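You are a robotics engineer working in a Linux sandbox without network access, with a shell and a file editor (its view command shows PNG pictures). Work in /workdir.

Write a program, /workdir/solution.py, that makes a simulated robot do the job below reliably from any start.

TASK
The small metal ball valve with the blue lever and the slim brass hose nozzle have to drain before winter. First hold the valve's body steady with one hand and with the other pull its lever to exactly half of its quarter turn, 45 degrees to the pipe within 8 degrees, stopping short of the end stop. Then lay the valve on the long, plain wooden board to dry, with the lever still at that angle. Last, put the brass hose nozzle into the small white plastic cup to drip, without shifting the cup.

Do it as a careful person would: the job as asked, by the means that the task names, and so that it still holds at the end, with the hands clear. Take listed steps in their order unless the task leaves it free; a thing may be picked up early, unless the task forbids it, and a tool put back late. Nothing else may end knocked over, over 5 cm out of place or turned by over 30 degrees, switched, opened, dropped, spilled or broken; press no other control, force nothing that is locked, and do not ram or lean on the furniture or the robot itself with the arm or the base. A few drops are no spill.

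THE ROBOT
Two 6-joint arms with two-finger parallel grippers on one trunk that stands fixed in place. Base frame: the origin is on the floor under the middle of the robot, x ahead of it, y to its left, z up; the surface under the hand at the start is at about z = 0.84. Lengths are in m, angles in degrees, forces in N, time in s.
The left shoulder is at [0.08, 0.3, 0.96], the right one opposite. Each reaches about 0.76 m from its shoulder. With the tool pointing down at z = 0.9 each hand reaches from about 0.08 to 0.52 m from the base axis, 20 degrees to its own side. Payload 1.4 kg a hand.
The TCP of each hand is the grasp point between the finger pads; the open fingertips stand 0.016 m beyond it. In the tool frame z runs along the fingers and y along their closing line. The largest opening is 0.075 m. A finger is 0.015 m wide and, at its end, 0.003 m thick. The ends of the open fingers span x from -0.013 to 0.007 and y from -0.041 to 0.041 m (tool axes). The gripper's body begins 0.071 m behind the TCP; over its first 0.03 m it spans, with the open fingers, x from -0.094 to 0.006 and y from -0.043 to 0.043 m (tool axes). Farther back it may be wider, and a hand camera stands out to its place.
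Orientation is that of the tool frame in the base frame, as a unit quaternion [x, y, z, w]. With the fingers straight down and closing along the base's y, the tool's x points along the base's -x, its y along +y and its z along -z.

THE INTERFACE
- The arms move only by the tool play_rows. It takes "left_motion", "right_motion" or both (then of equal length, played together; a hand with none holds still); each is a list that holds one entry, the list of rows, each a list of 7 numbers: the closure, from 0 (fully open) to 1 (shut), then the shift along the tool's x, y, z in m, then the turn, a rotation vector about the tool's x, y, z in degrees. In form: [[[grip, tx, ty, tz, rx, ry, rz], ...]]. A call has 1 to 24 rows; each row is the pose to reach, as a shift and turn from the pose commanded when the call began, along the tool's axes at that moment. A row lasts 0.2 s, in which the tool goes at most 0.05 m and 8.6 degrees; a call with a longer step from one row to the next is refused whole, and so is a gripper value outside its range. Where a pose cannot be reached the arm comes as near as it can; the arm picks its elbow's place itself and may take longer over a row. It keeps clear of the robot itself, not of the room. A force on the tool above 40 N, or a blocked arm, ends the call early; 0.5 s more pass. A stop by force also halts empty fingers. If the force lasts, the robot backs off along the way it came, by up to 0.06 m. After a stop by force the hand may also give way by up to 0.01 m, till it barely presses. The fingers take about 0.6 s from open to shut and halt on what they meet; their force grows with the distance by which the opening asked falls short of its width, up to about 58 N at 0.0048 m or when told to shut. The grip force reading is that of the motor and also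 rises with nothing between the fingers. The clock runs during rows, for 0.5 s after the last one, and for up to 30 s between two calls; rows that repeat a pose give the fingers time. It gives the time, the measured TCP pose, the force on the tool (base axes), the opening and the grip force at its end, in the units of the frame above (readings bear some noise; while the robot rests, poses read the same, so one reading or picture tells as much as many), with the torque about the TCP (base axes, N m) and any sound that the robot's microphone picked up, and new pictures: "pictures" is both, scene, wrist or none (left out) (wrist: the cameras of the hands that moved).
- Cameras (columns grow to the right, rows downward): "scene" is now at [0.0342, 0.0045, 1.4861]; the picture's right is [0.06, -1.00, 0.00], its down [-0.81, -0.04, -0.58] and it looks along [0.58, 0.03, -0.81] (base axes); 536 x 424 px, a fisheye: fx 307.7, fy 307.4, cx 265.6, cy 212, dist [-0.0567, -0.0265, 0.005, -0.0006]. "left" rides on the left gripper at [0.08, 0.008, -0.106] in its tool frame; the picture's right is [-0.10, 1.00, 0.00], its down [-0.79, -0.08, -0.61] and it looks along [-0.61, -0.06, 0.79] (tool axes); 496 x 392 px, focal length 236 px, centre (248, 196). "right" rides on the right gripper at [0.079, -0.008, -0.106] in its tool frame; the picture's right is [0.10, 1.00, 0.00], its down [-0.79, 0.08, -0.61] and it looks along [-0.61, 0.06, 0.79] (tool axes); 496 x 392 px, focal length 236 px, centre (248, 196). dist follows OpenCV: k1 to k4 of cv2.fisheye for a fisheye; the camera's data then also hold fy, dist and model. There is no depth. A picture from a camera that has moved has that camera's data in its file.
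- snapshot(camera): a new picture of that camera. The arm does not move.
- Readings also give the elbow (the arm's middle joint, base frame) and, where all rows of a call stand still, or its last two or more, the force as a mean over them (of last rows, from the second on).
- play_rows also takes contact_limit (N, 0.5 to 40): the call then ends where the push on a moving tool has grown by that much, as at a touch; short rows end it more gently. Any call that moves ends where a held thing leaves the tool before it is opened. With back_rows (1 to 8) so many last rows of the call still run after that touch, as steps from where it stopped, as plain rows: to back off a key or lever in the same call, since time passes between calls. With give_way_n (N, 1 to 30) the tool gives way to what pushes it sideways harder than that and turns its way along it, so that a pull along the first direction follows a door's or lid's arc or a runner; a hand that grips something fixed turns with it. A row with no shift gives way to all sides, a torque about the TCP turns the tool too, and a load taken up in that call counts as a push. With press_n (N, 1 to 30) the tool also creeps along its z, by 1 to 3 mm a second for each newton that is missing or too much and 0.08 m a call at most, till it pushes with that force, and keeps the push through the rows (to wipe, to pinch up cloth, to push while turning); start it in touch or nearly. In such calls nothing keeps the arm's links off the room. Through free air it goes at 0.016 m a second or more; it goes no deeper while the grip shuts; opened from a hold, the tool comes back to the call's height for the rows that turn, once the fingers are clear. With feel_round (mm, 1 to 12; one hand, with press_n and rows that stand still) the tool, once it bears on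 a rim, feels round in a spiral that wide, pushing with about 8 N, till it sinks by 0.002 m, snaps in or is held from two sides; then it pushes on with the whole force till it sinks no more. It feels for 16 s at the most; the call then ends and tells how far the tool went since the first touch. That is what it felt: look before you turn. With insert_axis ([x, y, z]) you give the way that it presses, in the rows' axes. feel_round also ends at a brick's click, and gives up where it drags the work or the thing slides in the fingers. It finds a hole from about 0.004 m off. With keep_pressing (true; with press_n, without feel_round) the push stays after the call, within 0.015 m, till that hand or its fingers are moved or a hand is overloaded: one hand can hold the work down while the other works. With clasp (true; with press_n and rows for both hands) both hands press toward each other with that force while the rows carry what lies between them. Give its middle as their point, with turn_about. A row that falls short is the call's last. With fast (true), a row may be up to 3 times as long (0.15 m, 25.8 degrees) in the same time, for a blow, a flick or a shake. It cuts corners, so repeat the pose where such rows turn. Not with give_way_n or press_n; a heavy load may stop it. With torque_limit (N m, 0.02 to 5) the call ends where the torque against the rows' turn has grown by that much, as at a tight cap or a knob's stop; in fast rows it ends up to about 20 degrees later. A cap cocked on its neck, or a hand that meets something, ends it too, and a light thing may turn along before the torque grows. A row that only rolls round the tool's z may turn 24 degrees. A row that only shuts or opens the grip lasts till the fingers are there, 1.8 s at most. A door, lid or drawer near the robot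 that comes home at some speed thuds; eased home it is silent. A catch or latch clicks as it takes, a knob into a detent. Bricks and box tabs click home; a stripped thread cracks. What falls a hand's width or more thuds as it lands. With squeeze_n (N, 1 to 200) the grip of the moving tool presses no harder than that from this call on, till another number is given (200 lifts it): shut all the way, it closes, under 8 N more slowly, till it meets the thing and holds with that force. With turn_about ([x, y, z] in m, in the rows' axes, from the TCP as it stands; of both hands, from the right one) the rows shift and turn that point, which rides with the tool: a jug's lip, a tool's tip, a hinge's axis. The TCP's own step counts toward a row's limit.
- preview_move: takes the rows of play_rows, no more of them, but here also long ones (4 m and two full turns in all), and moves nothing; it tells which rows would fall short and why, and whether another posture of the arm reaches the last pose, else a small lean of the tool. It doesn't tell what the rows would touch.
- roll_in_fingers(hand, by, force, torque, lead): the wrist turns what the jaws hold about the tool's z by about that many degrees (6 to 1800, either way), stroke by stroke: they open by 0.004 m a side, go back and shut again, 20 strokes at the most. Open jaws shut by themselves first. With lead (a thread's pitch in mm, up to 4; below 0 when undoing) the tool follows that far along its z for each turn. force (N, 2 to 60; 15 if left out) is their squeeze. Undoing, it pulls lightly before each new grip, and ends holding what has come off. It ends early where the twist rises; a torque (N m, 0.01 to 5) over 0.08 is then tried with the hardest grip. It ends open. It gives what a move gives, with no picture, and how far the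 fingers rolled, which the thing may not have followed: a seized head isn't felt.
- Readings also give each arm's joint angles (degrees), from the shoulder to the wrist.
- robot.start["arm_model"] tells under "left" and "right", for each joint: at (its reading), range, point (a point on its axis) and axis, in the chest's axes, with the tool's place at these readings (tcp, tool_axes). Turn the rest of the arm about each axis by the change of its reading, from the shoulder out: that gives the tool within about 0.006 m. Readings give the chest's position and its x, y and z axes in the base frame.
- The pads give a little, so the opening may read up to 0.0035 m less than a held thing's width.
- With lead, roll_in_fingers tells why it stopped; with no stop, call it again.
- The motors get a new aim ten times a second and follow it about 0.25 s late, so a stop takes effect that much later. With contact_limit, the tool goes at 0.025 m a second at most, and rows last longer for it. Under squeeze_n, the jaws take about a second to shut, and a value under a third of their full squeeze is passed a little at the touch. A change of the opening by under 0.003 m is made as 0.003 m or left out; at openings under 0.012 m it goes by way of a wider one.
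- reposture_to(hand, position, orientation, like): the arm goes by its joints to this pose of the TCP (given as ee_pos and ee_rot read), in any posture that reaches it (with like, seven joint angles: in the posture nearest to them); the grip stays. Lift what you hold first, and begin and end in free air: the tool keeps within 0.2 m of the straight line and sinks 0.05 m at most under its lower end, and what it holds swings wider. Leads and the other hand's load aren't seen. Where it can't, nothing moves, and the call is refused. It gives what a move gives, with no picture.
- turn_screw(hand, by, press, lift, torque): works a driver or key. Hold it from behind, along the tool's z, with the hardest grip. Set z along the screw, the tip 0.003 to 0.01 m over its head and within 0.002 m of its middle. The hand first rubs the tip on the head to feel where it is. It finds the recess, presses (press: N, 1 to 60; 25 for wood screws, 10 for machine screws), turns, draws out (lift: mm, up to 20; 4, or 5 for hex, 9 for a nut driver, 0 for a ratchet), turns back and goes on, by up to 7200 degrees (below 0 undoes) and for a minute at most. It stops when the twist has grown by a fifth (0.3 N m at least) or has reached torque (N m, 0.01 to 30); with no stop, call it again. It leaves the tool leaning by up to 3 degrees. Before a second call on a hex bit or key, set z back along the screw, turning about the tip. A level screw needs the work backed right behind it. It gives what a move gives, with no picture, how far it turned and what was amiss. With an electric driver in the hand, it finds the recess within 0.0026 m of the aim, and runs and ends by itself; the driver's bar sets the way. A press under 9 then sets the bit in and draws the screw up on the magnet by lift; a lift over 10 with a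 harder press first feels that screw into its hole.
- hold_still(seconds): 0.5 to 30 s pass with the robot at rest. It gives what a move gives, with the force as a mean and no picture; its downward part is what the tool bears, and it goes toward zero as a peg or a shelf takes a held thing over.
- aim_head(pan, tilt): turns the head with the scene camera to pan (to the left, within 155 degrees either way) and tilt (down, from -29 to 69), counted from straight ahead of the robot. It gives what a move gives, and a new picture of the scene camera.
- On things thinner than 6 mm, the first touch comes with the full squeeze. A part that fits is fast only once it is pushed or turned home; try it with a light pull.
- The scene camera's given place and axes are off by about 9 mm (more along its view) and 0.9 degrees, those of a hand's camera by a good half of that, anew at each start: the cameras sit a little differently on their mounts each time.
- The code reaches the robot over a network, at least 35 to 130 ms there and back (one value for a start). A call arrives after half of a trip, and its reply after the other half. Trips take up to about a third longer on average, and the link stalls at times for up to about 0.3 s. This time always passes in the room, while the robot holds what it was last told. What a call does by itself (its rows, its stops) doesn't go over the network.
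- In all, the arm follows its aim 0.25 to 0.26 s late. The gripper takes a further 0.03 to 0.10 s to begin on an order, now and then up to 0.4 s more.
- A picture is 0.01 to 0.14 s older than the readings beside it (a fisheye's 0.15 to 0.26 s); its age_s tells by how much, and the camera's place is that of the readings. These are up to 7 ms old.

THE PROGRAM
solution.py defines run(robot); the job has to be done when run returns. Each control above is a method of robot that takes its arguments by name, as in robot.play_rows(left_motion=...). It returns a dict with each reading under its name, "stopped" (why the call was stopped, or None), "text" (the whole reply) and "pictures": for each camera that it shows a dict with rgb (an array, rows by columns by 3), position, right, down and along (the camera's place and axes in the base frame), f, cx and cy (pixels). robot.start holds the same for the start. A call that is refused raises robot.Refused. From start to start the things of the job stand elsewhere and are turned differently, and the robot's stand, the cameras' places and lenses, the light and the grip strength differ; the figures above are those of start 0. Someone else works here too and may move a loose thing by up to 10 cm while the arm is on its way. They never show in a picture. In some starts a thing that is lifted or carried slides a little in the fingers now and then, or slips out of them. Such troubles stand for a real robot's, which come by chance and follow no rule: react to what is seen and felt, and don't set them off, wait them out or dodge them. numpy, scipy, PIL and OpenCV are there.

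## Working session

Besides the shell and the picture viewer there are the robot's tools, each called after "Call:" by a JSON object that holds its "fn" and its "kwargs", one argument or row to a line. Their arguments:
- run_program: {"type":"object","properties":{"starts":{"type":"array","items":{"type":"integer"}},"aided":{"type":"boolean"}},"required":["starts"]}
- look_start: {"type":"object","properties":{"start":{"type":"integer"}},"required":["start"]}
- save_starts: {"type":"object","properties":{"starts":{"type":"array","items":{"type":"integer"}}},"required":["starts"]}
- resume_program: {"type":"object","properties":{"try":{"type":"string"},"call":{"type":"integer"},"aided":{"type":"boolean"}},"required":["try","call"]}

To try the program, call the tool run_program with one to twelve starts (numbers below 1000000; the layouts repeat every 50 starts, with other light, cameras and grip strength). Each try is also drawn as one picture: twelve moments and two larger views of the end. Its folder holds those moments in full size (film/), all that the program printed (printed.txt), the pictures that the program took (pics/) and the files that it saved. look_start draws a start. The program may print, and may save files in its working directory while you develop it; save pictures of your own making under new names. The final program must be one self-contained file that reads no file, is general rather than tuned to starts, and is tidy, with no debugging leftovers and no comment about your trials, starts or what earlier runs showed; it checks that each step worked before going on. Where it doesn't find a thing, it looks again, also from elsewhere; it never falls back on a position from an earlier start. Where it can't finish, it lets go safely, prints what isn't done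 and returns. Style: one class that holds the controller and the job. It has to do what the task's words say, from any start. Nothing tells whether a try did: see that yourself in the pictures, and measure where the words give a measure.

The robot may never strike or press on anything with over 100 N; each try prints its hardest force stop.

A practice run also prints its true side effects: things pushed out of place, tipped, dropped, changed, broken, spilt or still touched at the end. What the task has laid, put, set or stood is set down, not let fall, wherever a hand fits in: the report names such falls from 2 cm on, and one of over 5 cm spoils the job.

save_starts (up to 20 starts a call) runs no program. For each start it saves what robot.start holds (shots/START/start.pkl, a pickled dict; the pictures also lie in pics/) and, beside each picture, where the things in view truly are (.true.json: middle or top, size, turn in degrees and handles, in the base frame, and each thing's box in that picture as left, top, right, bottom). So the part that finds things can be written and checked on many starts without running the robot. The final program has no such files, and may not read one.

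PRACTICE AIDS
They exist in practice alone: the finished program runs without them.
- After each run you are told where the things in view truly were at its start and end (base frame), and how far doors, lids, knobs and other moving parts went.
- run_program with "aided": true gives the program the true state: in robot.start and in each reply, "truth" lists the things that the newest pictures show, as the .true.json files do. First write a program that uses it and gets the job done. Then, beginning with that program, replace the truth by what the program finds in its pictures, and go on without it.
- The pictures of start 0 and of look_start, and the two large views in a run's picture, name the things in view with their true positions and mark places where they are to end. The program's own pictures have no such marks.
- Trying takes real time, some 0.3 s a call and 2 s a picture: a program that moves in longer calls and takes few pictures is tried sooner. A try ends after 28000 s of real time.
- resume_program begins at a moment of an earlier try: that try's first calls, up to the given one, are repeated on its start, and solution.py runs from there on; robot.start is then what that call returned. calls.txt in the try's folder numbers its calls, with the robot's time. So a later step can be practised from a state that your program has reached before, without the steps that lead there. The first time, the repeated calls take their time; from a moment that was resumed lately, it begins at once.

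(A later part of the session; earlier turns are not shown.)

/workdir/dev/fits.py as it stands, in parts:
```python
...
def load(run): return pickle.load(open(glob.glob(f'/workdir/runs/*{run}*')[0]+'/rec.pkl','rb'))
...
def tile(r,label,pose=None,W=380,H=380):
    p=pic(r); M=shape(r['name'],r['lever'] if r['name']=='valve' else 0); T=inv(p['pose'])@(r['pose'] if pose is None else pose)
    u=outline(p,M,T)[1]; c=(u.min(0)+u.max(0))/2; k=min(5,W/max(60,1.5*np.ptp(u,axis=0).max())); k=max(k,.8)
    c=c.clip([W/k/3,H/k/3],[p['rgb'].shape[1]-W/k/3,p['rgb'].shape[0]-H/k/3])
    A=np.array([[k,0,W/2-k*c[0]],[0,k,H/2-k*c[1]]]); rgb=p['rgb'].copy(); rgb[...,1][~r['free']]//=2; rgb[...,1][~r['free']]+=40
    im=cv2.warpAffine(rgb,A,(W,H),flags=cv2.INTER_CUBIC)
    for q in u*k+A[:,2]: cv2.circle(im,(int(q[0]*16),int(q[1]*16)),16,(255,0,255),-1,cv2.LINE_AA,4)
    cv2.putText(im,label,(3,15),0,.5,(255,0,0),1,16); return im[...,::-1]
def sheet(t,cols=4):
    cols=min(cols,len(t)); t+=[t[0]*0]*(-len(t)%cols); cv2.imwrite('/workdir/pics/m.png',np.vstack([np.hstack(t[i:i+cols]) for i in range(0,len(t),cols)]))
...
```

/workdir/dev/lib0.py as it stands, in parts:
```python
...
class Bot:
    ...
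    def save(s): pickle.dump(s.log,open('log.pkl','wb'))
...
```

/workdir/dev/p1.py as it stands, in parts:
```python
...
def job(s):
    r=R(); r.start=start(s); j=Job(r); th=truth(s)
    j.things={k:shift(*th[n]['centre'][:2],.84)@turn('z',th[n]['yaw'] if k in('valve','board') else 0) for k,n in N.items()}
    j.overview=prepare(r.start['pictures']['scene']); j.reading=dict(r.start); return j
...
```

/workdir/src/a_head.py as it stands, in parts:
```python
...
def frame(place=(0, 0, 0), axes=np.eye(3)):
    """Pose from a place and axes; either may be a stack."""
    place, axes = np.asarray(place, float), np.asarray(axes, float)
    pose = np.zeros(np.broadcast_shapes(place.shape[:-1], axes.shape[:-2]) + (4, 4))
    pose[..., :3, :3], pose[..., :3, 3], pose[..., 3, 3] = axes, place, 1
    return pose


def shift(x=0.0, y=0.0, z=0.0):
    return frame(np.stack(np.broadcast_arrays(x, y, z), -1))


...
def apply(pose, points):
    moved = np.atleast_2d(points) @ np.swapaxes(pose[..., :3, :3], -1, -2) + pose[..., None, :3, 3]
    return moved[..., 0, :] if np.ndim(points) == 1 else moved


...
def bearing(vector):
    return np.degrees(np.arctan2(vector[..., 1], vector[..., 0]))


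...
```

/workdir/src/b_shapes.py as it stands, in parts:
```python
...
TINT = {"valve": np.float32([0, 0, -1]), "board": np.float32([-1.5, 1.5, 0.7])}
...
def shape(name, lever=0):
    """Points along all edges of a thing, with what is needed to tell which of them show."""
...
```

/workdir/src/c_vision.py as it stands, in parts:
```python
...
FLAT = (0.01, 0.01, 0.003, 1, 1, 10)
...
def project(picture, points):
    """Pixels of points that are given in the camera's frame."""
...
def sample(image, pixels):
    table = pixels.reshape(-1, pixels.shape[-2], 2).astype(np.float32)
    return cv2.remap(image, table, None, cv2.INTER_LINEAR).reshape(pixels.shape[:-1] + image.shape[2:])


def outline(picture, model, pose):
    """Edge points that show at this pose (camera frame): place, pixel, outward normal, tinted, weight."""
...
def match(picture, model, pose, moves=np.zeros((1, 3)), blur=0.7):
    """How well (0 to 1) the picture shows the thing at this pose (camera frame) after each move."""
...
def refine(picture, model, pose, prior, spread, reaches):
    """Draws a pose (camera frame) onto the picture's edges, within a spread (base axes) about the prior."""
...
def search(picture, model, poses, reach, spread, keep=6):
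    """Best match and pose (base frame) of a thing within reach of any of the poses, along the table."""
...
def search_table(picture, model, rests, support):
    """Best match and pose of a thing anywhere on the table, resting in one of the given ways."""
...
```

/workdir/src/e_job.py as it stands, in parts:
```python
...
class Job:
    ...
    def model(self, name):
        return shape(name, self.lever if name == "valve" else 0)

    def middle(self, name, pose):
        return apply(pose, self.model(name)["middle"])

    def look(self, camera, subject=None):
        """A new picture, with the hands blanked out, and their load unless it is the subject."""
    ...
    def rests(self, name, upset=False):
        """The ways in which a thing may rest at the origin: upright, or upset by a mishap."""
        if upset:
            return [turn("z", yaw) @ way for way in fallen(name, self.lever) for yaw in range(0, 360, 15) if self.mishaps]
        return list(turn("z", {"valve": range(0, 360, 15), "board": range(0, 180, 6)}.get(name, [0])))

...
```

```bash
cd /workdir; cat > dev/n1.py <<'E'
import sys; exec(open('/workdir/dev/fits.py').read().split("if __name__")[0])
import os
D=[]
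for d in sorted(glob.glob('/workdir/runs/0*')):
    if not os.path.exists(d+'/rec.pkl'): continue
    R=pickle.load(open(d+'/rec.pkl','rb'))
    for i,r in enumerate(R):
        if r['name']=='nozzle' and 'dist' not in r['pic'] and r.get('poses') is not None and 'pose' in r['pic'] and r['score']>.3: D.append((d.split('/')[-1],i,r))
if __name__=='__main__':
    print(len(D)); print([(a[:3]+a[9:],i,r['where'][-1][:5] if 'where' in r else '',round(float(r['score']),2)) for a,i,r in D])
    sel=D[::max(1,len(D)//24)][:24]
    sheet([tile(r,f'{a} {i} {r["score"]:.2f}',W=250,H=300) for a,i,r in sel],6)
E
python3 dev/n1.py
```

```text
62
[('0163', 20, '', 0.66), ('0163', 21, '', 0.73), ('0163', 22, '', 0.72), ('0163', 23, '', 0.74), ('0163', 24, '', 0.71), ('0163', 25, '', 0.64), ('0163', 27, '', 0.66), ('0169', 20, '', 0.74), ('0169', 21, '', 0.72), ('0169', 22, '', 0.71), ('0169', 23, '', 0.67), ('0169', 24, '', 0.6), ('0169', 25, '', 0.76), ('0169', 28, '', 0.76), ('0169', 30, '', 0.71), ('0169', 34, '', 0.73), ('0169', 35, '', 0.77), ('0169', 36, '', 0.78), ('0169', 37, '', 0.77), ('0169', 38, '', 0.71), ('0169', 39, '', 0.78), ('0169', 42, '', 0.78), ('0169', 46, '', 0.71), ('0169', 47, '', 0.77), ('0169', 48, '', 0.75), ('0169', 49, '', 0.77), ('0199', 37, 'view', 0.74), ('0199', 38, 'take', 0.78), ('0199', 39, 'take', 0.79), ('0199', 40, 'take', 0.74), ('0199', 41, 'check', 0.71), ('0199', 43, 'check', 0.78), ('0200', 48, 'take', 0.77), ('0200', 49, 'take', 0.78), ('0200', 50, 'take', 0.75), ('0200', 56, 'take', 0.75), ('0200', 57, 'take', 0.74), ('0200', 58, 'take', 0.74), ('0200', 64, 'take', 0.72), ('0200', 65, 'take', 0.76), ('0200', 66, 'take', 0.73), ('0200', 67, 'check', 0.75), ('0200', 69, 'check', 0.74), ('0201', 26, 'view', 0.56), ('0204', 123, 'take', 0.69),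 ('0204', 124, 'take', 0.61), ('0204', 125, 'take', 0.57), ('0204', 131, 'take', 0.71), ('0204', 132, 'take', 0.74), ('0204', 133, 'take', 0.75), ('0204', 134, 'check', 0.7), ('0205', 42, 'take', 0.68), ('0205', 43, 'take', 0.7), ('0205', 44, 'take', 0.72), ('0205', 45, 'check', 0.69), ('0205', 47, 'check', 0.78), ('0209', 34, 'take', 0.75), ('0209', 35, 'take', 0.78), ('0209', 36, 'take', 0.76), ('0209', 37, 'check', 0.72), ('0209', 39, 'check', 0.78), ('0209', 46, 'check', 0.77)]
```

View /workdir/pics/m.png

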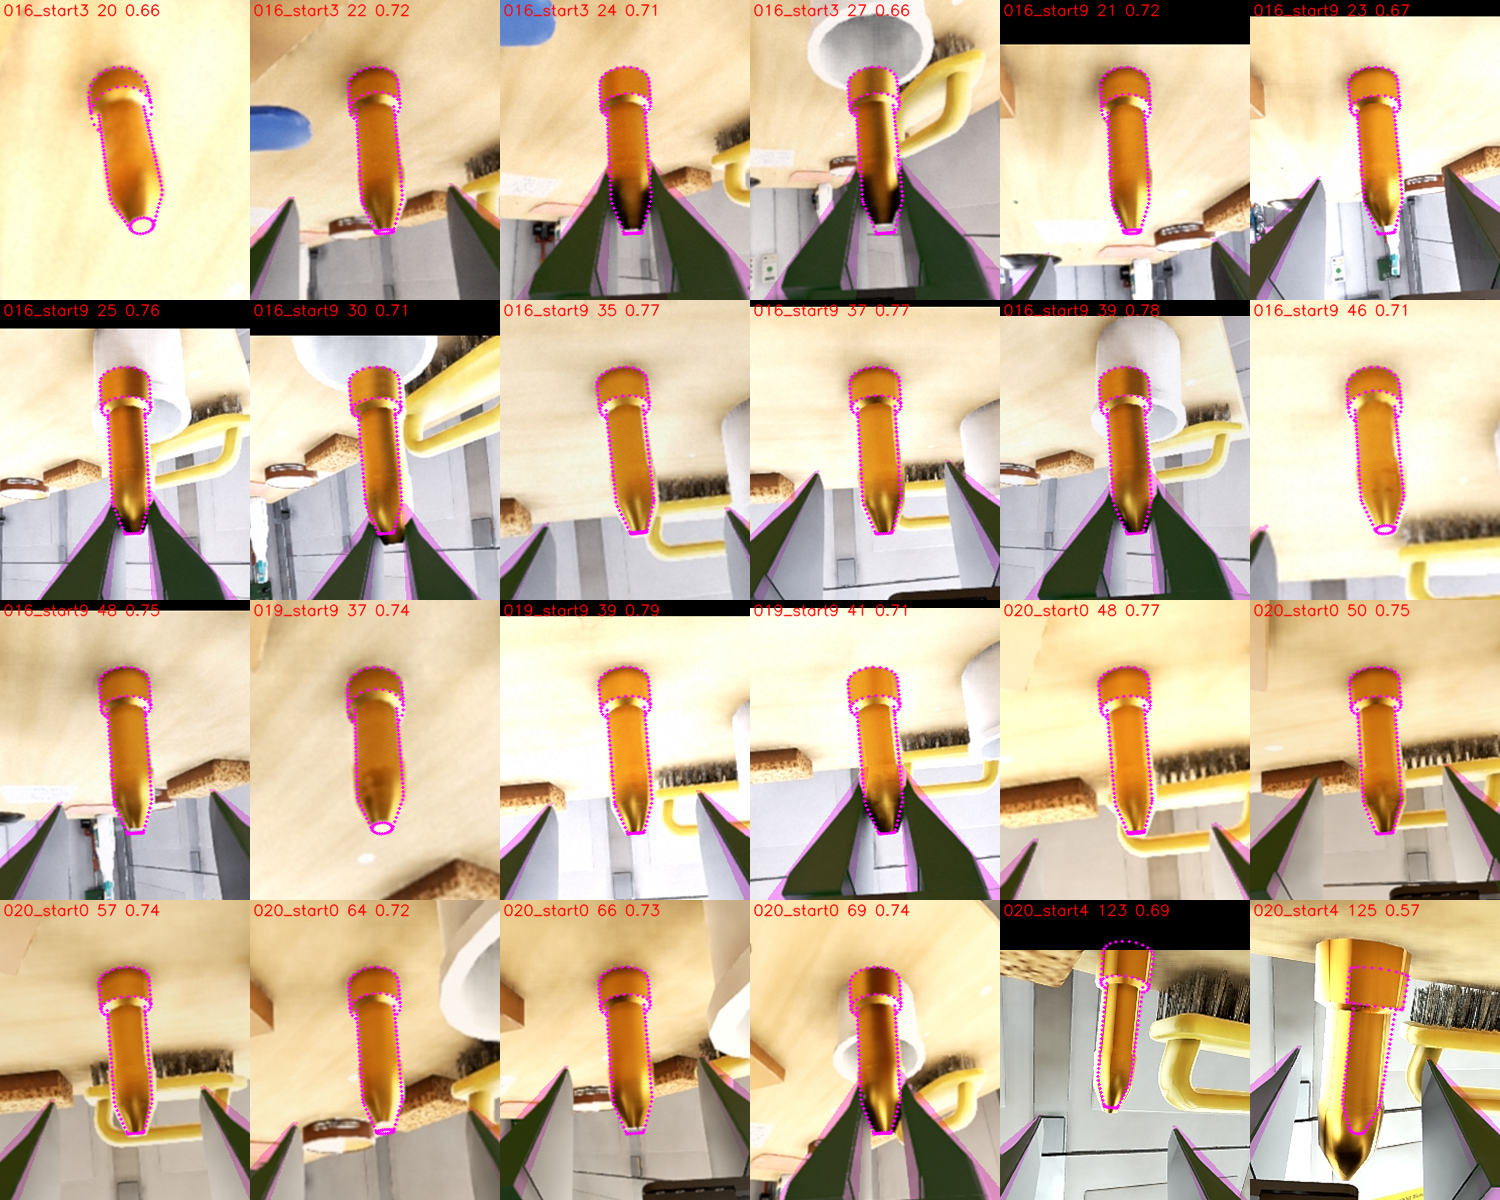

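```bash
cd /workdir; cat > dev/n2.py <<'E'
import sys; exec(open('/workdir/dev/n1.py').read().split("if __name__")[0])
R4=load('020_start4'); R1=load('020_start1')
cases=[('4/122',R4[122]),('4/123',R4[123]),('4/124',R4[124]),('4/130',R4[130]),('4/131',R4[131]),('1/26',R1[26]),('1/31',R1[31])]+[(a[:3]+a[9:]+'/%d'%i,r) for a,i,r in D[26:43:4]]
for tint in (None,[0,0,1],[-.5,.5,1],[0,.5,.5]):
    TINT.pop('nozzle',None)
    if tint: TINT['nozzle']=np.float32(tint)
    shape.cache_clear(); M=shape('nozzle'); print('tint',tint)
    for n,r in cases:
        p=pic(r); v=inv(p['pose']); T=v@r['pose']
        if abs(r['pose'][2,2])<.5: T=v@R1[26]['pose']
        mid=apply(T,M['middle']); out=[]
        for k in (.7,.8,.9,1,1.1,1.2,1.35):
            G=frame(mid*(k-1))@T; best=0
            for dx in (-.003,0,.003):
              for dz in (-.006,0,.006):
                H=shift(x=dx)@G@shift(z=dz); F=refine(p,M,H,H,(.002,.002,.002,3,3,3),(4,3,2,1.2,1.2)); 
                if abs(norm(apply(F,M['middle']))/norm(mid)-k)<.06: best=max(best,match(p,M,F)[0])
            out.append('%.2f'%best)
        print('  ',n,*out)
E
python3 dev/n2.py
```

```text
Traceback (most recent call last):
  File "/workdir/dev/n2.py", line 1, in <module>
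    import sys; exec(open('/workdir/dev/n1.py').read().split("if __name__")[0])
                ~~~~^^^^^^^^^^^^^^^^^^^^^^^^^^^^^^^^^^^^^^^^^^^^^^^^^^^^^^^^^^^
  File "<string>", line 1
    import sys; exec(open('/workdir/dev/fits.py').read().split("
                                                               ^
SyntaxError: unterminated string literal (detected at line 1)
```

```bash
cd /workdir; sed -i "1s/.*/import sys; exec(open('\/workdir\/dev\/n1.py').read().rsplit('if __name__',1)[0])/" dev/n2.py; python3 dev/n2.py
```

```text
tint None
   4/122 0.27 0.48 0.63 0.63 0.63 0.61 0.62
   4/123 0.27 0.57 0.64 0.70 0.60 0.60 0.60
   4/124 0.53 0.56 0.57 0.63 0.62 0.58 0.50
   4/130 0.25 0.38 0.52 0.70 0.54 0.56 0.60
   4/131 0.20 0.31 0.61 0.71 0.64 0.56 0.60
   1/26 0.31 0.39 0.52 0.58 0.62 0.63 0.61
   1/31 0.30 0.39 0.52 0.59 0.63 0.65 0.63
   0199/37 0.24 0.45 0.71 0.75 0.67 0.57 0.56
   0199/41 0.26 0.37 0.64 0.71 0.64 0.56 0.52
   0200/50 0.20 0.40 0.65 0.75 0.60 0.51 0.51
   0200/64 0.20 0.32 0.55 0.72 0.71 0.54 0.58
   0200/69 0.23 0.42 0.66 0.74 0.61 0.58 0.52
tint [0, 0, 1]
   4/122 0.24 0.56 0.70 0.71 0.66 0.65 0.57
   4/123 0.30 0.57 0.74 0.74 0.53 0.46 0.41
   4/124 0.61 0.64 0.50 0.40 0.38 0.41 0.44
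   4/130 0.16 0.26 0.56 0.68 0.74 0.58 0.57
   4/131 0.19 0.39 0.65 0.77 0.70 0.52 0.48
   1/26 0.21 0.36 0.48 0.62 0.67 0.65 0.57
   1/31 0.20 0.31 0.48 0.61 0.68 0.68 0.60
   0199/37 0.25 0.41 0.70 0.71 0.61 0.53 0.46
   0199/41 0.19 0.33 0.57 0.62 0.66 0.60 0.43
   0200/50 0.21 0.45 0.65 0.65 0.51 0.38 0.38
   0200/64 0.16 0.31 0.48 0.65 0.65 0.44 0.36
   0200/69 0.29 0.37 0.61 0.64 0.59 0.41 0.41
tint [-0.5, 0.5, 1]
   4/122 0.21 0.47 0.61 0.71 0.71 0.73 0.73
   4/123 0.36 0.50 0.74 0.73 0.59 0.59 0.62
   4/124 0.62 0.61 0.62 0.64 0.61 0.49 0.40
   4/130 0.28 0.32 0.43 0.58 0.61 0.66 0.66
   4/131 0.18 0.27 0.52 0.75 0.71 0.63 0.66
   1/26 0.24 0.30 0.50 0.67 0.74 0.75 0.68
   1/31 0.22 0.28 0.50 0.67 0.75 0.75 0.69
   0199/37 0.29 0.56 0.67 0.77 0.73 0.63 0.51
   0199/41 0.21 0.40 0.67 0.73 0.65 0.65 0.49
   0200/50 0.21 0.48 0.72 0.80 0.67 0.56 0.39
   0200/64 0.18 0.33 0.53 0.74 0.76 0.61 0.55
   0200/69 0.27 0.45 0.64 0.77 0.62 0.51 0.40
tint [0, 0.5, 0.5]
   4/122 0.18 0.39 0.52 0.61 0.63 0.61 0.63
   4/123 0.21 0.35 0.60 0.59 0.49 0.46 0.44
   4/124 0.51 0.51 0.50 0.55 0.47 0.39 0.37
   4/130 0.11 0.20 0.42 0.51 0.49 0.57 0.58
   4/131 0.14 0.22 0.51 0.62 0.59 0.55 0.48
   1/26 0.18 0.28 0.44 0.57 0.63 0.61 0.51
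   1/31 0.17 0.24 0.44 0.58 0.65 0.63 0.53
   0199/37 0.23 0.32 0.57 0.64 0.60 0.48 0.43
   0199/41 0.17 0.30 0.50 0.56 0.58 0.57 0.41
   0200/50 0.18 0.38 0.54 0.60 0.47 0.38 0.32
   0200/64 0.14 0.27 0.42 0.62 0.65 0.49 0.43
   0200/69 0.23 0.32 0.56 0.60 0.56 0.38 0.34
```

```bash
cd /workdir; cat > dev/n3.py <<'E'
import sys; exec(open('/workdir/dev/n1.py').read().rsplit('if __name__',1)[0])
R4=load('020_start4'); R1=load('020_start1'); R7=load('020_start7')
cases=[('4/122',R4[122]),('4/123',R4[123]),('4/124',R4[124]),('4/130',R4[130]),('4/131',R4[131]),('1/26',R1[26])]+[(a[:3]+a[9:]+'/%d'%i,r) for a,i,r in D[26:43:6]]
def spill(p,M,T,off):
    pts,px,n,_,w=outline(p,M,T); o=max(2.5,off*p['f']/norm(apply(T,M['middle'])))
    return float(sample(p['colour']['nozzle'],px+n*o)@w/w.sum())
for tint,off in ((None,.002),(None,.004),([-.25,.25,1],.002)):
    TINT.pop('nozzle',None)
    if tint: TINT['nozzle']=np.float32(tint)
    shape.cache_clear(); M=shape('nozzle'); print('tint',tint,off)
    for n,r in cases:
        p=pic(r); v=inv(p['pose']); T=v@r['pose']
        mid=apply(T,M['middle']); out=[]
        for k in (.7,.8,.9,1,1.1,1.2,1.35):
            G=frame(mid*(k-1))@T; best=0
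            for dx in (-.003,0,.003):
              for dz in (-.006,0,.006):
                H=shift(x=dx)@G@shift(z=dz); F=refine(p,M,H,H,(.002,.002,.002,3,3,3),(4,3,2,1.2,1.2)); 
                if abs(norm(apply(F,M['middle']))/norm(mid)-k)<.06: best=max(best,match(p,M,F)[0]*(1-spill(p,M,F,off)))
            out.append('%.2f'%best)
        print('  ',n,*out)
    for n,r in [('7/39',R7[39]),('7/41',R7[41]),('7/2',R7[2]),('4/118',R4[118]),('4/128',R4[128]),('1/24',R1[24])]:
        p=pic(r); T=inv(p['pose'])@r['pose']; print('  ',n,'%.2f %.2f'%(match(p,M,T)[0],spill(p,M,T,off)),end='')
    print()
E
python3 dev/n3.py
```

```text
tint None 0.002
   4/122 0.27 0.44 0.61 0.61 0.59 0.52 0.50
   4/123 0.27 0.57 0.58 0.66 0.52 0.47 0.49
   4/124 0.46 0.49 0.46 0.44 0.40 0.33 0.20
   4/130 0.24 0.37 0.51 0.69 0.53 0.53 0.55
   4/131 0.20 0.28 0.59 0.69 0.60 0.47 0.47
   1/26 0.28 0.36 0.48 0.52 0.59 0.57 0.55
   0199/37 0.24 0.45 0.65 0.68 0.57 0.40 0.41
   0200/48 0.23 0.40 0.68 0.75 0.55 0.51 0.53
   0200/64 0.19 0.30 0.51 0.68 0.67 0.39 0.44
   7/39 0.50 0.06   7/41 0.38 0.07   7/2 0.63 0.04   4/118 0.37 0.06   4/128 0.41 0.08   1/24 0.50 0.08
tint None 0.004
   4/122 0.27 0.45 0.61 0.61 0.59 0.52 0.50
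   4/123 0.27 0.55 0.60 0.67 0.56 0.52 0.49
   4/124 0.45 0.50 0.48 0.49 0.46 0.39 0.24
   4/130 0.24 0.37 0.50 0.69 0.53 0.53 0.55
   4/131 0.20 0.29 0.59 0.69 0.62 0.48 0.48
   1/26 0.28 0.36 0.47 0.52 0.59 0.57 0.55
   0199/37 0.24 0.45 0.66 0.68 0.60 0.44 0.43
   0200/48 0.23 0.41 0.68 0.75 0.59 0.51 0.56
   0200/64 0.18 0.29 0.51 0.66 0.67 0.44 0.47
   7/39 0.50 0.06   7/41 0.38 0.07   7/2 0.63 0.04   4/118 0.37 0.06   4/128 0.41 0.08   1/24 0.50 0.08
tint [-0.25, 0.25, 1] 0.002
   4/122 0.22 0.51 0.62 0.69 0.67 0.67 0.60
   4/123 0.32 0.51 0.73 0.72 0.51 0.45 0.44
   4/124 0.57 0.53 0.47 0.46 0.29 0.20 0.17
   4/130 0.24 0.30 0.50 0.60 0.70 0.65 0.63
   4/131 0.17 0.26 0.59 0.75 0.65 0.57 0.47
   1/26 0.20 0.30 0.48 0.65 0.71 0.68 0.59
   0199/37 0.28 0.44 0.64 0.69 0.58 0.41 0.29
   0200/48 0.24 0.42 0.62 0.82 0.67 0.57 0.36
   0200/64 0.17 0.32 0.49 0.67 0.70 0.44 0.37
   7/39 0.28 0.05   7/41 0.21 0.07   7/2 0.74 0.02   4/118 0.40 0.03   4/128 0.39 0.07   1/24 0.48 0.07
```

```bash
cd /workdir; ls shots | wc -l; ls shots | sort -n | tr '\n' ' '; cat dev/h1.py; cat truth.py; cat dev/edit.py
```

```text
50
0 1 2 3 4 5 6 7 8 9 10 11 12 13 14 15 16 17 18 19 20 21 22 23 24 25 26 27 28 29 30 31 32 33 34 35 36 37 38 39 40 41 42 43 44 45 46 47 48 49 # held-valve pitch search, offline
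import sys; sys.path.insert(0,'/workdir/dev')
from fits import *
import time
t=[]
for run,ids in (('019_start9',(9,14,19,28,30)),('019_start3',None),('016_start9',(8,17))):
    R=load(run)
    if ids is None: ids=[i for i,r in enumerate(R) if 'check_hold' in r['where'] and r['name']=='valve']
    for i in ids:
        r=R[i]; p=pic(r); T=p['tool']; H=inv(T)@r['poses'][1]; M=shape('valve',r['lever']); out=[]
        for a in (-10,0,10,20,30):
            g=[shift(z=z)@T@turn('y',-a)@H for z in (-.005,0,.005)]
            s,P=search(p,M,g,.008,(.004,.004,.004,5,5,5),keep=3); out.append((s,a,P))
        pit=lambda P: np.degrees(np.arcsin(-P[2,0]))
        print(run,i,'prior %.0f'%pit(T@H),' '.join('%.2f:%.0f'%(s,pit(P)) for s,a,P in out), np.round(inv(inv(T)@max(out,key=lambda o:o[0])[2])[:3,3]*1000))
        t.append(tile(r,f'{i}',pose=max(out,key=lambda o:o[0])[2]))
sheet(t,5)
import json,pickle,glob,numpy as np
def truth(s):
    th={}
    for c in ['scene','left','right']:
        for t in json.load(open(f'/workdir/shots/{s}/pics/000_{c}.true.json'))['things']: th[t['name']]=t
    return th
def start(s): return pickle.load(open(f'/workdir/shots/{s}/start.pkl','rb'))
if __name__=='__main__':
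  names=set()
  for s in range(50):
    th=truth(s); names|=set(th)
    o=f'{s:2d} '
    for n in ['ball valve','hose nozzle','mixing cup','oak shelf board']:
        if n not in th: o+=' --- |'; continue
        t=th[n];x,y,z=t['centre']
        rl=np.hypot(x-.06,y-.3);rr=np.hypot(x-.06,y+.3)
        o+=f"{x:.3f} {y:6.3f} "+(f"{t['yaw']:5.0f} " if n[0] in 'bo' else '')+f"L{rl:.2f} R{rr:.2f} "+('' if t['tilt']==0 else 'TILT')+'|'
    print(o, [round(v,3) for n in ['ball valve','hose nozzle','mixing cup','oak shelf board'] if n in th for v in th[n]['size']]!=[0.085, 0.034, 0.044,0.028, 0.028, 0.085,0.067, 0.067, 0.066,0.22,0.1,0.02], th.get('ball valve',{}).get('foot_top_z'))
  print(names)
import re
def sub(path, old, new, count=1):
    p='/workdir/src/'+path; s=open(p).read()
    assert old in s, old[:60]
    open(p,'w').write(s.replace(old,new,count))
def method(name, text, path='e_job.py', indent='    '):
    """replace a whole def"""
    p='/workdir/src/'+path; s=open(p).read()
    m=re.search(r'^%sdef %s\(.*?(?=^\n*%s(def |# ---|@)|^\n*(def |class |# ---)|\Z)'%(indent,name,indent), s, re.S|re.M)
    assert m, name
    open(p,'w').write(s[:m.start()]+text.strip('\n')+'\n'+s[m.end():] if text else s[:m.start()]+s[m.end():].lstrip('\n'))
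```

Call:
{"fn": "save_starts", "kwargs": {
  "starts": [50,51,52,53,54,55,56,57,58,59,60,61,62,63,64,65,66,67,68,69]
}}

```text
shots/50: start.pkl, pics/000_scene.true.json, pics/000_right.true.json, pics/000_left.true.json
shots/51: start.pkl, pics/000_scene.true.json, pics/000_right.true.json, pics/000_left.true.json
shots/52: start.pkl, pics/000_scene.true.json, pics/000_right.true.json, pics/000_left.true.json
shots/53: start.pkl, pics/000_scene.true.json, pics/000_right.true.json, pics/000_left.true.json
shots/54: start.pkl, pics/000_scene.true.json, pics/000_right.true.json, pics/000_left.true.json
shots/55: start.pkl, pics/000_scene.true.json, pics/000_right.true.json, pics/000_left.true.json
shots/56: start.pkl, pics/000_scene.true.json, pics/000_right.true.json, pics/000_left.true.json
shots/57: start.pkl, pics/000_scene.true.json, pics/000_right.true.json, pics/000_left.true.json
shots/58: start.pkl, pics/000_scene.true.json, pics/000_right.true.json, pics/000_left.true.json
shots/59: start.pkl, pics/000_scene.true.json, pics/000_right.true.json, pics/000_left.true.json
shots/60: start.pkl, pics/000_scene.true.json, pics/000_right.true.json, pics/000_left.true.json
shots/61: start.pkl, pics/000_scene.true.json, pics/000_right.true.json, pics/000_left.true.json
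shots/62: start.pkl, pics/000_scene.true.json, pics/000_right.true.json, pics/000_left.true.json
shots/63: start.pkl, pics/000_scene.true.json, pics/000_right.true.json, pics/000_left.true.json
shots/64: start.pkl, pics/000_scene.true.json, pics/000_right.true.json, pics/000_left.true.json
shots/65: start.pkl, pics/000_scene.true.json, pics/000_right.true.json, pics/000_left.true.json
shots/66: start.pkl, pics/000_scene.true.json, pics/000_right.true.json, pics/000_left.true.json
shots/67: start.pkl, pics/000_scene.true.json, pics/000_right.true.json, pics/000_left.true.json
shots/68: start.pkl, pics/000_scene.true.json, pics/000_right.true.json, pics/000_left.true.json
shots/69: start.pkl, pics/000_scene.true.json, pics/000_right.true.json, pics/000_left.true.json
```

Call:
{"fn": "save_starts", "kwargs": {
  "starts": [70,71,72,73,74,75,76,77,78,79,80,81,82,83,84,85,86,87,88,89]
}}

```text
shots/70: start.pkl, pics/000_scene.true.json, pics/000_right.true.json, pics/000_left.true.json
shots/71: start.pkl, pics/000_scene.true.json, pics/000_right.true.json, pics/000_left.true.json
shots/72: start.pkl, pics/000_scene.true.json, pics/000_right.true.json, pics/000_left.true.json
shots/73: start.pkl, pics/000_scene.true.json, pics/000_right.true.json, pics/000_left.true.json
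shots/74: start.pkl, pics/000_scene.true.json, pics/000_right.true.json, pics/000_left.true.json
shots/75: start.pkl, pics/000_scene.true.json, pics/000_right.true.json, pics/000_left.true.json
shots/76: start.pkl, pics/000_scene.true.json, pics/000_right.true.json, pics/000_left.true.json
shots/77: start.pkl, pics/000_scene.true.json, pics/000_right.true.json, pics/000_left.true.json
shots/78: start.pkl, pics/000_scene.true.json, pics/000_right.true.json, pics/000_left.true.json
shots/79: start.pkl, pics/000_scene.true.json, pics/000_right.true.json, pics/000_left.true.json
shots/80: start.pkl, pics/000_scene.true.json, pics/000_right.true.json, pics/000_left.true.json
shots/81: start.pkl, pics/000_scene.true.json, pics/000_right.true.json, pics/000_left.true.json
shots/82: start.pkl, pics/000_scene.true.json, pics/000_right.true.json, pics/000_left.true.json
shots/83: start.pkl, pics/000_scene.true.json, pics/000_right.true.json, pics/000_left.true.json
shots/84: start.pkl, pics/000_scene.true.json, pics/000_right.true.json, pics/000_left.true.json
shots/85: start.pkl, pics/000_scene.true.json, pics/000_right.true.json, pics/000_left.true.json
shots/86: start.pkl, pics/000_scene.true.json, pics/000_right.true.json, pics/000_left.true.json
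shots/87: start.pkl, pics/000_scene.true.json, pics/000_right.true.json, pics/000_left.true.json
shots/88: start.pkl, pics/000_scene.true.json, pics/000_right.true.json, pics/000_left.true.json
shots/89: start.pkl, pics/000_scene.true.json, pics/000_right.true.json, pics/000_left.true.json
```

Call:
{"fn": "save_starts", "kwargs": {
  "starts": [90,91,92,93,94,95,96,97,98,99]
}}

```text
shots/90: start.pkl, pics/000_scene.true.json, pics/000_right.true.json, pics/000_left.true.json
shots/91: start.pkl, pics/000_scene.true.json, pics/000_right.true.json, pics/000_left.true.json
shots/92: start.pkl, pics/000_scene.true.json, pics/000_right.true.json, pics/000_left.true.json
shots/93: start.pkl, pics/000_scene.true.json, pics/000_right.true.json, pics/000_left.true.json
shots/94: start.pkl, pics/000_scene.true.json, pics/000_right.true.json, pics/000_left.true.json
shots/95: start.pkl, pics/000_scene.true.json, pics/000_right.true.json, pics/000_left.true.json
shots/96: start.pkl, pics/000_scene.true.json, pics/000_right.true.json, pics/000_left.true.json
shots/97: start.pkl, pics/000_scene.true.json, pics/000_right.true.json, pics/000_left.true.json
shots/98: start.pkl, pics/000_scene.true.json, pics/000_right.true.json, pics/000_left.true.json
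shots/99: start.pkl, pics/000_scene.true.json, pics/000_right.true.json, pics/000_left.true.json
```

```bash
cd /workdir; python3 truth.py | cut -c1-125
```

```text
 0 0.577 -0.099   -89 L0.65 R0.55 |0.578  0.022 L0.59 R0.61 |0.571  0.130 L0.54 R0.67 |0.432 -0.077  -127 L0.53 R0.43 | False
 1 0.617 -0.078    20 L0.67 R0.60 |0.709  0.034 L0.70 R0.73 |0.610  0.083 L0.59 R0.67 |0.456  0.076    62 L0.45 R0.55 | False
 2 0.536 -0.154  -141 L0.66 R0.50 |0.595  0.069 L0.58 R0.65 |0.696  0.148 L0.65 R0.78 |0.470  0.064   -77 L0.47 R0.55 | False
 3 0.552 -0.052     2 L0.60 R0.55 |0.510  0.132 L0.48 R0.62 |0.569  0.242 L0.51 R0.74 |0.400  0.153    74 L0.37 R0.57 | False
 4 0.545 -0.069    50 L0.61 R0.54 |0.738 -0.109 L0.79 R0.70 |0.620  0.061 L0.61 R0.67 |0.428  0.065  -172 L0.44 R0.52 | False
 5 0.455 -0.019  -112 L0.51 R0.48 |0.627  0.151 L0.59 R0.72 |0.533  0.230 L0.48 R0.71 |0.410  0.208   -86 L0.36 R0.62 | False
 6 0.455 -0.150  -105 L0.60 R0.42 |0.609 -0.082 L0.67 R0.59 |0.638  0.050 L0.63 R0.68 |0.430  0.002   166 L0.48 R0.48 | False
 7 0.590 -0.078  -145 L0.65 R0.57 |0.577  0.022 L0.59 R0.61 |0.572  0.205 L0.52 R0.72 |0.442  0.145    94 L0.41 R0.59 | False
 8 0.655 -0.067  -112 L0.70 R0.64 |0.630  0.136 L0.59 R0.72 |0.623  0.046 L0.62 R0.66 |0.475  0.099    98 L0.46 R0.58 | False
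 9 0.495 -0.063    94 L0.57 R0.50 |0.591  0.060 L0.58 R0.64 |0.637  0.173 L0.59 R0.75 |0.454  0.144   105 L0.42 R0.59 | False
10 0.528 -0.040    81 L0.58 R0.54 |0.702  0.117 L0.67 R0.77 |0.621  0.075 L0.60 R0.67 |0.453  0.141   -71 L0.42 R0.59 | False
11 0.532 -0.087   101 L0.61 R0.52 |0.633  0.078 L0.61 R0.69 |0.527  0.153 L0.49 R0.65 |0.370  0.074   -86 L0.38 R0.49 | False
12 0.587 -0.053   -49 L0.63 R0.58 |0.637  0.022 L0.64 R0.66 |0.628  0.172 L0.58 R0.74 |0.458  0.151    97 L0.42 R0.60 | False
13 0.678  0.009   -97 L0.68 R0.69 |0.713  0.083 L0.69 R0.76 |0.700  0.194 L0.65 R0.81 |0.464  0.101   136 L0.45 R0.57 | False
14 0.594 -0.086   120 L0.66 R0.58 |0.622  0.004 L0.64 R0.64 |0.568  0.202 L0.52 R0.71 |0.498  0.093  -178 L0.48 R0.59 | False
15 0.521 -0.153  -142 L0.65 R0.48 |0.570  0.051 L0.57 R0.62 |0.580  0.125 L0.55 R0.67 |0.434  0.108   -72 L0.42 R0.55 | False
16 0.584 -0.123   177 L0.67 R0.55 |0.644  0.000 L0.66 R0.66 |0.601  0.095 L0.58 R0.67 |0.460  0.033   -90 L0.48 R0.52 | False
17 0.580 -0.082   -53 L0.65 R0.56 |0.667  0.040 L0.66 R0.70 |0.578  0.188 L0.53 R0.71 |0.385  0.046    78 L0.41 R0.47 | False
18 0.613 -0.140    94 L0.71 R0.58 |0.693  0.114 L0.66 R0.76 |0.573  0.118 L0.54 R0.66 |0.479 -0.077  -102 L0.56 R0.47 | False
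19 0.500 -0.101   -78 L0.60 R0.48 |0.566 -0.060 L0.62 R0.56 |0.560  0.140 L0.52 R0.67 |0.464  0.041  -178 L0.48 R0.53 | False
20 0.513 -0.108    55 L0.61 R0.49 |0.664 -0.053 L0.70 R0.65 |0.621  0.173 L0.58 R0.73 |0.471  0.032  -173 L0.49 R0.53 | False
21 0.567  0.005   -29 L0.59 R0.59 |0.636  0.079 L0.62 R0.69 |0.606  0.226 L0.55 R0.76 |0.417  0.184    27 L0.38 R0.60 | False
22 0.645 -0.135   -68 L0.73 R0.61 |0.617 -0.055 L0.66 R0.61 |0.698  0.000 L0.71 R0.71 |0.494  0.078    27 L0.49 R0.58 | False
23 0.550 -0.150  -159 L0.67 R0.51 |0.611 -0.015 L0.63 R0.62 |0.609  0.119 L0.58 R0.69 |0.427  0.020   -99 L0.46 R0.49 | False
24 0.545  0.035   -33 L0.55 R0.59 |0.666 -0.060 L0.70 R0.65 |0.616  0.183 L0.57 R0.74 |0.421  0.080   -90 L0.42 R0.52 | False
25 0.573 -0.068   104 L0.63 R0.56 |0.734  0.093 L0.71 R0.78 |0.701  0.194 L0.65 R0.81 |0.478  0.094   176 L0.47 R0.57 | False
26 0.586 -0.125    42 L0.68 R0.55 |0.531  0.053 L0.53 R0.59 |0.591  0.145 L0.55 R0.69 |0.408  0.076   -83 L0.41 R0.51 | False
27 0.538 -0.153  -157 L0.66 R0.50 |0.654 -0.090 L0.71 R0.63 |0.561  0.027 L0.57 R0.60 |0.439  0.047    86 L0.46 R0.51 | False
28 0.476 -0.166   -33 L0.62 R0.44 |0.574  0.050 L0.57 R0.62 |0.643  0.166 L0.60 R0.75 |0.452  0.073    73 L0.45 R0.54 | False
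29 0.508 -0.209   156 L0.68 R0.46 |0.554 -0.031 L0.59 R0.56 |0.570  0.136 L0.54 R0.67 |0.441  0.054    97 L0.45 R0.52 | False
30 0.522 -0.177   -82 L0.66 R0.48 |0.628 -0.090 L0.69 R0.61 |0.639  0.158 L0.60 R0.74 |0.427  0.034    99 L0.45 R0.50 | False
31 0.466 -0.101    23 L0.57 R0.45 |0.618  0.109 L0.59 R0.69 |0.520  0.130 L0.49 R0.63 |0.410  0.076   -90 L0.42 R0.51 | False
32 0.500 -0.073   -30 L0.58 R0.50 |0.630  0.086 L0.61 R0.69 |0.596  0.014 L0.61 R0.62 |0.443  0.107    78 L0.43 R0.56 | False
33 0.531 -0.193   -91 L0.68 R0.48 |0.680 -0.095 L0.74 R0.65 |0.606  0.091 L0.58 R0.67 |0.377 -0.029    64 L0.46 R0.42 | False
34 0.547 -0.124  -179 L0.65 R0.52 |0.626  0.072 L0.61 R0.68 |0.552  0.113 L0.53 R0.64 |0.378  0.049  -142 L0.41 R0.47 | False
35 0.651 -0.061   172 L0.69 R0.64 |0.550  0.155 L0.51 R0.67 |0.611  0.233 L0.56 R0.77 |0.409  0.092   122 L0.41 R0.52 | False
36 0.531 -0.087   107 L0.61 R0.52 |0.617  0.042 L0.61 R0.65 |0.656  0.200 L0.60 R0.78 |0.453  0.113   112 L0.44 R0.57 | False
37 0.578 -0.148  -160 L0.68 R0.54 |0.618  0.007 L0.63 R0.64 |0.590  0.079 L0.57 R0.65 |0.389  0.030  -106 L0.43 R0.47 | False
38 0.466 -0.137  -105 L0.60 R0.44 |0.514  0.038 L0.52 R0.57 |0.511  0.110 L0.49 R0.61 |0.369  0.080   -90 L0.38 R0.49 | False
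39 0.575 -0.036    55 L0.61 R0.58 |0.541  0.054 L0.54 R0.60 |0.555  0.255 L0.50 R0.74 |0.442  0.031   -88 L0.47 R0.51 | False
40 0.540 -0.118  -122 L0.64 R0.51 |0.712 -0.109 L0.77 R0.68 |0.673  0.141 L0.63 R0.76 |0.493  0.090   -77 L0.48 R0.58 | False
41 0.532 -0.140  -147 L0.65 R0.50 |0.615  0.016 L0.62 R0.64 |0.665  0.105 L0.64 R0.73 |0.460  0.050   -90 L0.47 R0.53 | False
42 0.580 -0.068   -87 L0.64 R0.57 |0.661 -0.002 L0.67 R0.67 |0.582  0.045 L0.58 R0.63 |0.392  0.008    74 L0.44 R0.45 | False
43 0.559 -0.123  -154 L0.65 R0.53 |0.626 -0.012 L0.65 R0.64 |0.654  0.144 L0.61 R0.74 |0.436 -0.008   -83 L0.49 R0.48 | False
44 0.521 -0.114  -126 L0.62 R0.50 |0.594 -0.074 L0.65 R0.58 |0.602  0.149 L0.56 R0.70 |0.473  0.014   179 L0.50 R0.52 | False
45 0.569 -0.073   -84 L0.63 R0.56 |0.626 -0.067 L0.67 R0.61 |0.589  0.128 L0.56 R0.68 |0.454  0.022    95 L0.48 R0.51 | False
46 0.462 -0.059   122 L0.54 R0.47 |0.682  0.043 L0.67 R0.71 |0.622  0.167 L0.58 R0.73 |0.416  0.142  -148 L0.39 R0.57 | False
47 0.574 -0.163    11 L0.69 R0.53 |0.586 -0.108 L0.67 R0.56 |0.456  0.165 L0.42 R0.61 |0.444 -0.074    88 L0.54 R0.45 | False
48 0.619 -0.191   -68 L0.74 R0.57 |0.690 -0.027 L0.71 R0.69 |0.600  0.141 L0.56 R0.70 |0.490 -0.040    99 L0.55 R0.50 | False
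49 0.608 -0.088    64 L0.67 R0.59 |0.594  0.059 L0.59 R0.64 |0.586  0.184 L0.54 R0.71 |0.392 -0.031   -93 L0.47 R0.43 | False
{'mixing cup', 'tin of paste wax', 'oak shelf board', 'trailer hubcap', 'ball valve lever', 'hose nozzle', 'spray bottle', 's
```

```bash
cd /workdir; cat > dev/s1.py <<'E'
# python3 dev/s1.py name [variant] : true and false scores of the head search on the saved starts
import sys; A=sys.argv[1:]; sys.argv=sys.argv[:1]
exec(open('/workdir/dev/p1.py').read())
name=A[0]
if len(A)>1: exec(A[1]); shape.cache_clear()
rows=[]
for s in range(100):
    j=job(s); T=j.things[name]; j.things={}
    class Rb:
        def snapshot(self,camera): return j.reading
    j.robot=Rb(); p=j.look('scene'); M=j.model(name)
    sc,P=search_table(p,M,j.rests(name),j.support)
    err=(j.middle(name,P)-j.middle(name,T))[:2]*1000 if P is not None else np.array([999,999])
    px=project(p,apply(inv(p['pose'])@(P if norm(err)<60 else T),M['corners'])).round().astype(np.int32)
    q=dict(p,colour=dict(p['colour'])); c=q['colour'][name]=q['colour'][name].copy(); cv2.fillConvexPoly(c,cv2.convexHull(px),0); cv2.polylines(c,[cv2.convexHull(px)],True,0,7)
    fs,F=search_table(q,M,j.rests(name),j.support)
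    yaw=(bearing(P[:3,0])-bearing(T[:3,0])+90)%180-90 if P is not None else 0
    rows.append((s,sc,fs,*err,yaw))
r=np.array(rows); np.save(f'/tmp/s1_{name}.npy',r); ok=norm(r[:,3:5],axis=1)<60
print(name,A[1:],'wrong',r[~ok,0],'true pct',np.percentile(r[ok,1],[0,5,25,50]).round(2),'false pct',np.percentile(r[:,2],[50,90,100]).round(2))
print('  worst',[(int(a[0]),round(a[1],2),round(a[2],2)) for a in r[np.argsort(r[:,1]/(r[:,2]+.01))[:8]].tolist()])
E
(python3 dev/s1.py nozzle; python3 dev/s1.py nozzle "TINT['nozzle']=np.float32([-.25,.25,1])"; python3 dev/s1.py cup) > /tmp/a.txt 2>&1 &
(python3 dev/s1.py board; python3 dev/s1.py valve) > /tmp/b.txt 2>&1; wait; cat /tmp/a.txt /tmp/b.txt
```

```text
Still running in the background as job /tmp/bash_jobs.1000/fd88e4d2a62c (pid 5264).
```

```bash
cat /tmp/a.txt /tmp/b.txt; cd /workdir; grep -B9 -A3 "STOP.*left hand" runs/020_start5/log.txt runs/020_start1/log.txt -h | cut -c1-150
```

```text
nozzle [] wrong [] true pct [0.27 0.45 0.54 0.61] false pct [0.19 0.24 0.3 ]
  worst [(60, 0.35, 0.22), (54, 0.41, 0.22), (10, 0.34, 0.17), (25, 0.47, 0.22), (47, 0.54, 0.26), (4, 0.27, 0.12), (45, 0.56, 0.25), (57, 0.64, 0.28)]
nozzle ["TINT['nozzle']=np.float32([-.25,.25,1])"] wrong [] true pct [0.29 0.47 0.61 0.68] false pct [0.12 0.16 0.2 ]
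  worst [(10, 0.39, 0.14), (60, 0.42, 0.13), (17, 0.57, 0.17), (90, 0.66, 0.2), (63, 0.62, 0.18), (68, 0.45, 0.12), (57, 0.69, 0.19), (54, 0.61, 0.17)]
cup [] wrong [13.] true pct [0.42 0.5  0.59 0.64] false pct [0.34 0.38 0.42]
  worst [(13, 0.33, 0.33), (58, 0.42, 0.37), (25, 0.48, 0.35), (55, 0.58, 0.42), (53, 0.57, 0.4), (8, 0.5, 0.35), (40, 0.5, 0.35), (83, 0.49, 0.33)]
board [] wrong [ 5.  6. 13. 21. 25. 38. 46. 56. 70. 74. 88. 94. 97.] true pct [0.24 0.32 0.42 0.47] false pct [0.28 0.37 0.5 ]
  worst [(13, 0.19, 0.19), (6, 0.24, 0.24), (8, 0.24, 0.24), (94, 0.24, 0.24), (74, 0.25, 0.25), (56, 0.26, 0.26), (70, 0.26, 0.26), (71, 0.29, 0.29)]
valve [] wrong [13.] true pct [0.31 0.43 0.47 0.48] false pct [0.   0.22 0.3 ]
  worst [(13, 0.0, 0.0), (34, 0.31, 0.22), (59, 0.46, 0.3), (51, 0.48, 0.3), (1, 0.4, 0.23), (89, 0.46, 0.27), (94, 0.47, 0.26), (5, 0.48, 0.24)]
      settle l [449 20 1034|-122 6 -145] miss [-3, 1, -1] clear 158 #89
      settle l [464 13 1010|-122 6 -145] miss [1, -1, 0] clear 141 #92
      fit21 valve 0.52 [534 34 946|131 -15 -76] d [1, 0, -1]
      settle l [478 5 987|-120 8 -145] miss [0, 0, -1] clear 120 #95
      fit22 valve 0.46 [534 32 944|129 -17 -77] d [-1, -2, -2]
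      settle l [478 3 985|-122 9 -146] miss [1, 0, 0] clear 119 #98
         TRUE ball valve ([0.516, 0.018, 0.943], 125.0, 78)
         TRUE ball valve lever 43.5
      grip l 0.0128
      ~ STOP stopped in row 3 (left hand): the held thing left the tool; the commanded pose is now the measured one
         TRUE ball valve ([0.515, 0.017, 0.929], 123.0, 75)
         TRUE ball valve lever 43.1
      ! drain_valve/set_lever/pull_lever: RuntimeError('a move was stopped: stopped in row 3 (left hand): the held thing left the tool; the commanded 
```

```bash
cd /workdir; cat > dev/s2.py <<'E'
# python3 dev/s2.py name starts... : head search drawn on the saved starts
import sys; A=sys.argv[1:]; sys.argv=sys.argv[:1]
exec(open('/workdir/dev/p1.py').read())
name=A[0]; t=[]
for s in map(int,A[1:]):
    j=job(s); T=j.things[name]; j.things={}
    class Rb:
        def snapshot(self,camera): return j.reading
    j.robot=Rb(); p=j.look('scene'); M=j.model(name); v=inv(p['pose'])
    sc,P=search_table(p,M,j.rests(name),j.support); s2,Q=search(p,M,[T],.04,FLAT)
    c=project(p,apply(v,[[.55,0,.84]]))[0].astype(int); k=1.9; Aff=np.array([[k,0,250-k*c[0]],[0,k,150-k*c[1]]])
    im=cv2.warpAffine(p['rgb'],Aff,(500,300),flags=cv2.INTER_CUBIC)
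    for X,col in ((P,(255,0,255)),(Q,(0,200,0))):
        for q in outline(p,M,v@X)[1][::2]*k+Aff[:,2]: cv2.circle(im,(int(q[0]),int(q[1])),1,col,-1)
    cv2.putText(im,f'{s} best {sc:.2f} true {s2:.2f}',(3,15),0,.5,(255,0,0),1,16); t.append(im[...,::-1])
t+=[t[0]*0]*(-len(t)%3); cv2.imwrite('/workdir/pics/m.png',np.vstack([np.hstack(t[i:i+3]) for i in range(0,len(t),3)]))
E
python3 dev/s2.py board 5 6 13 21 25 38 46 56 70 74 94 97
```

```text
(no output)
```

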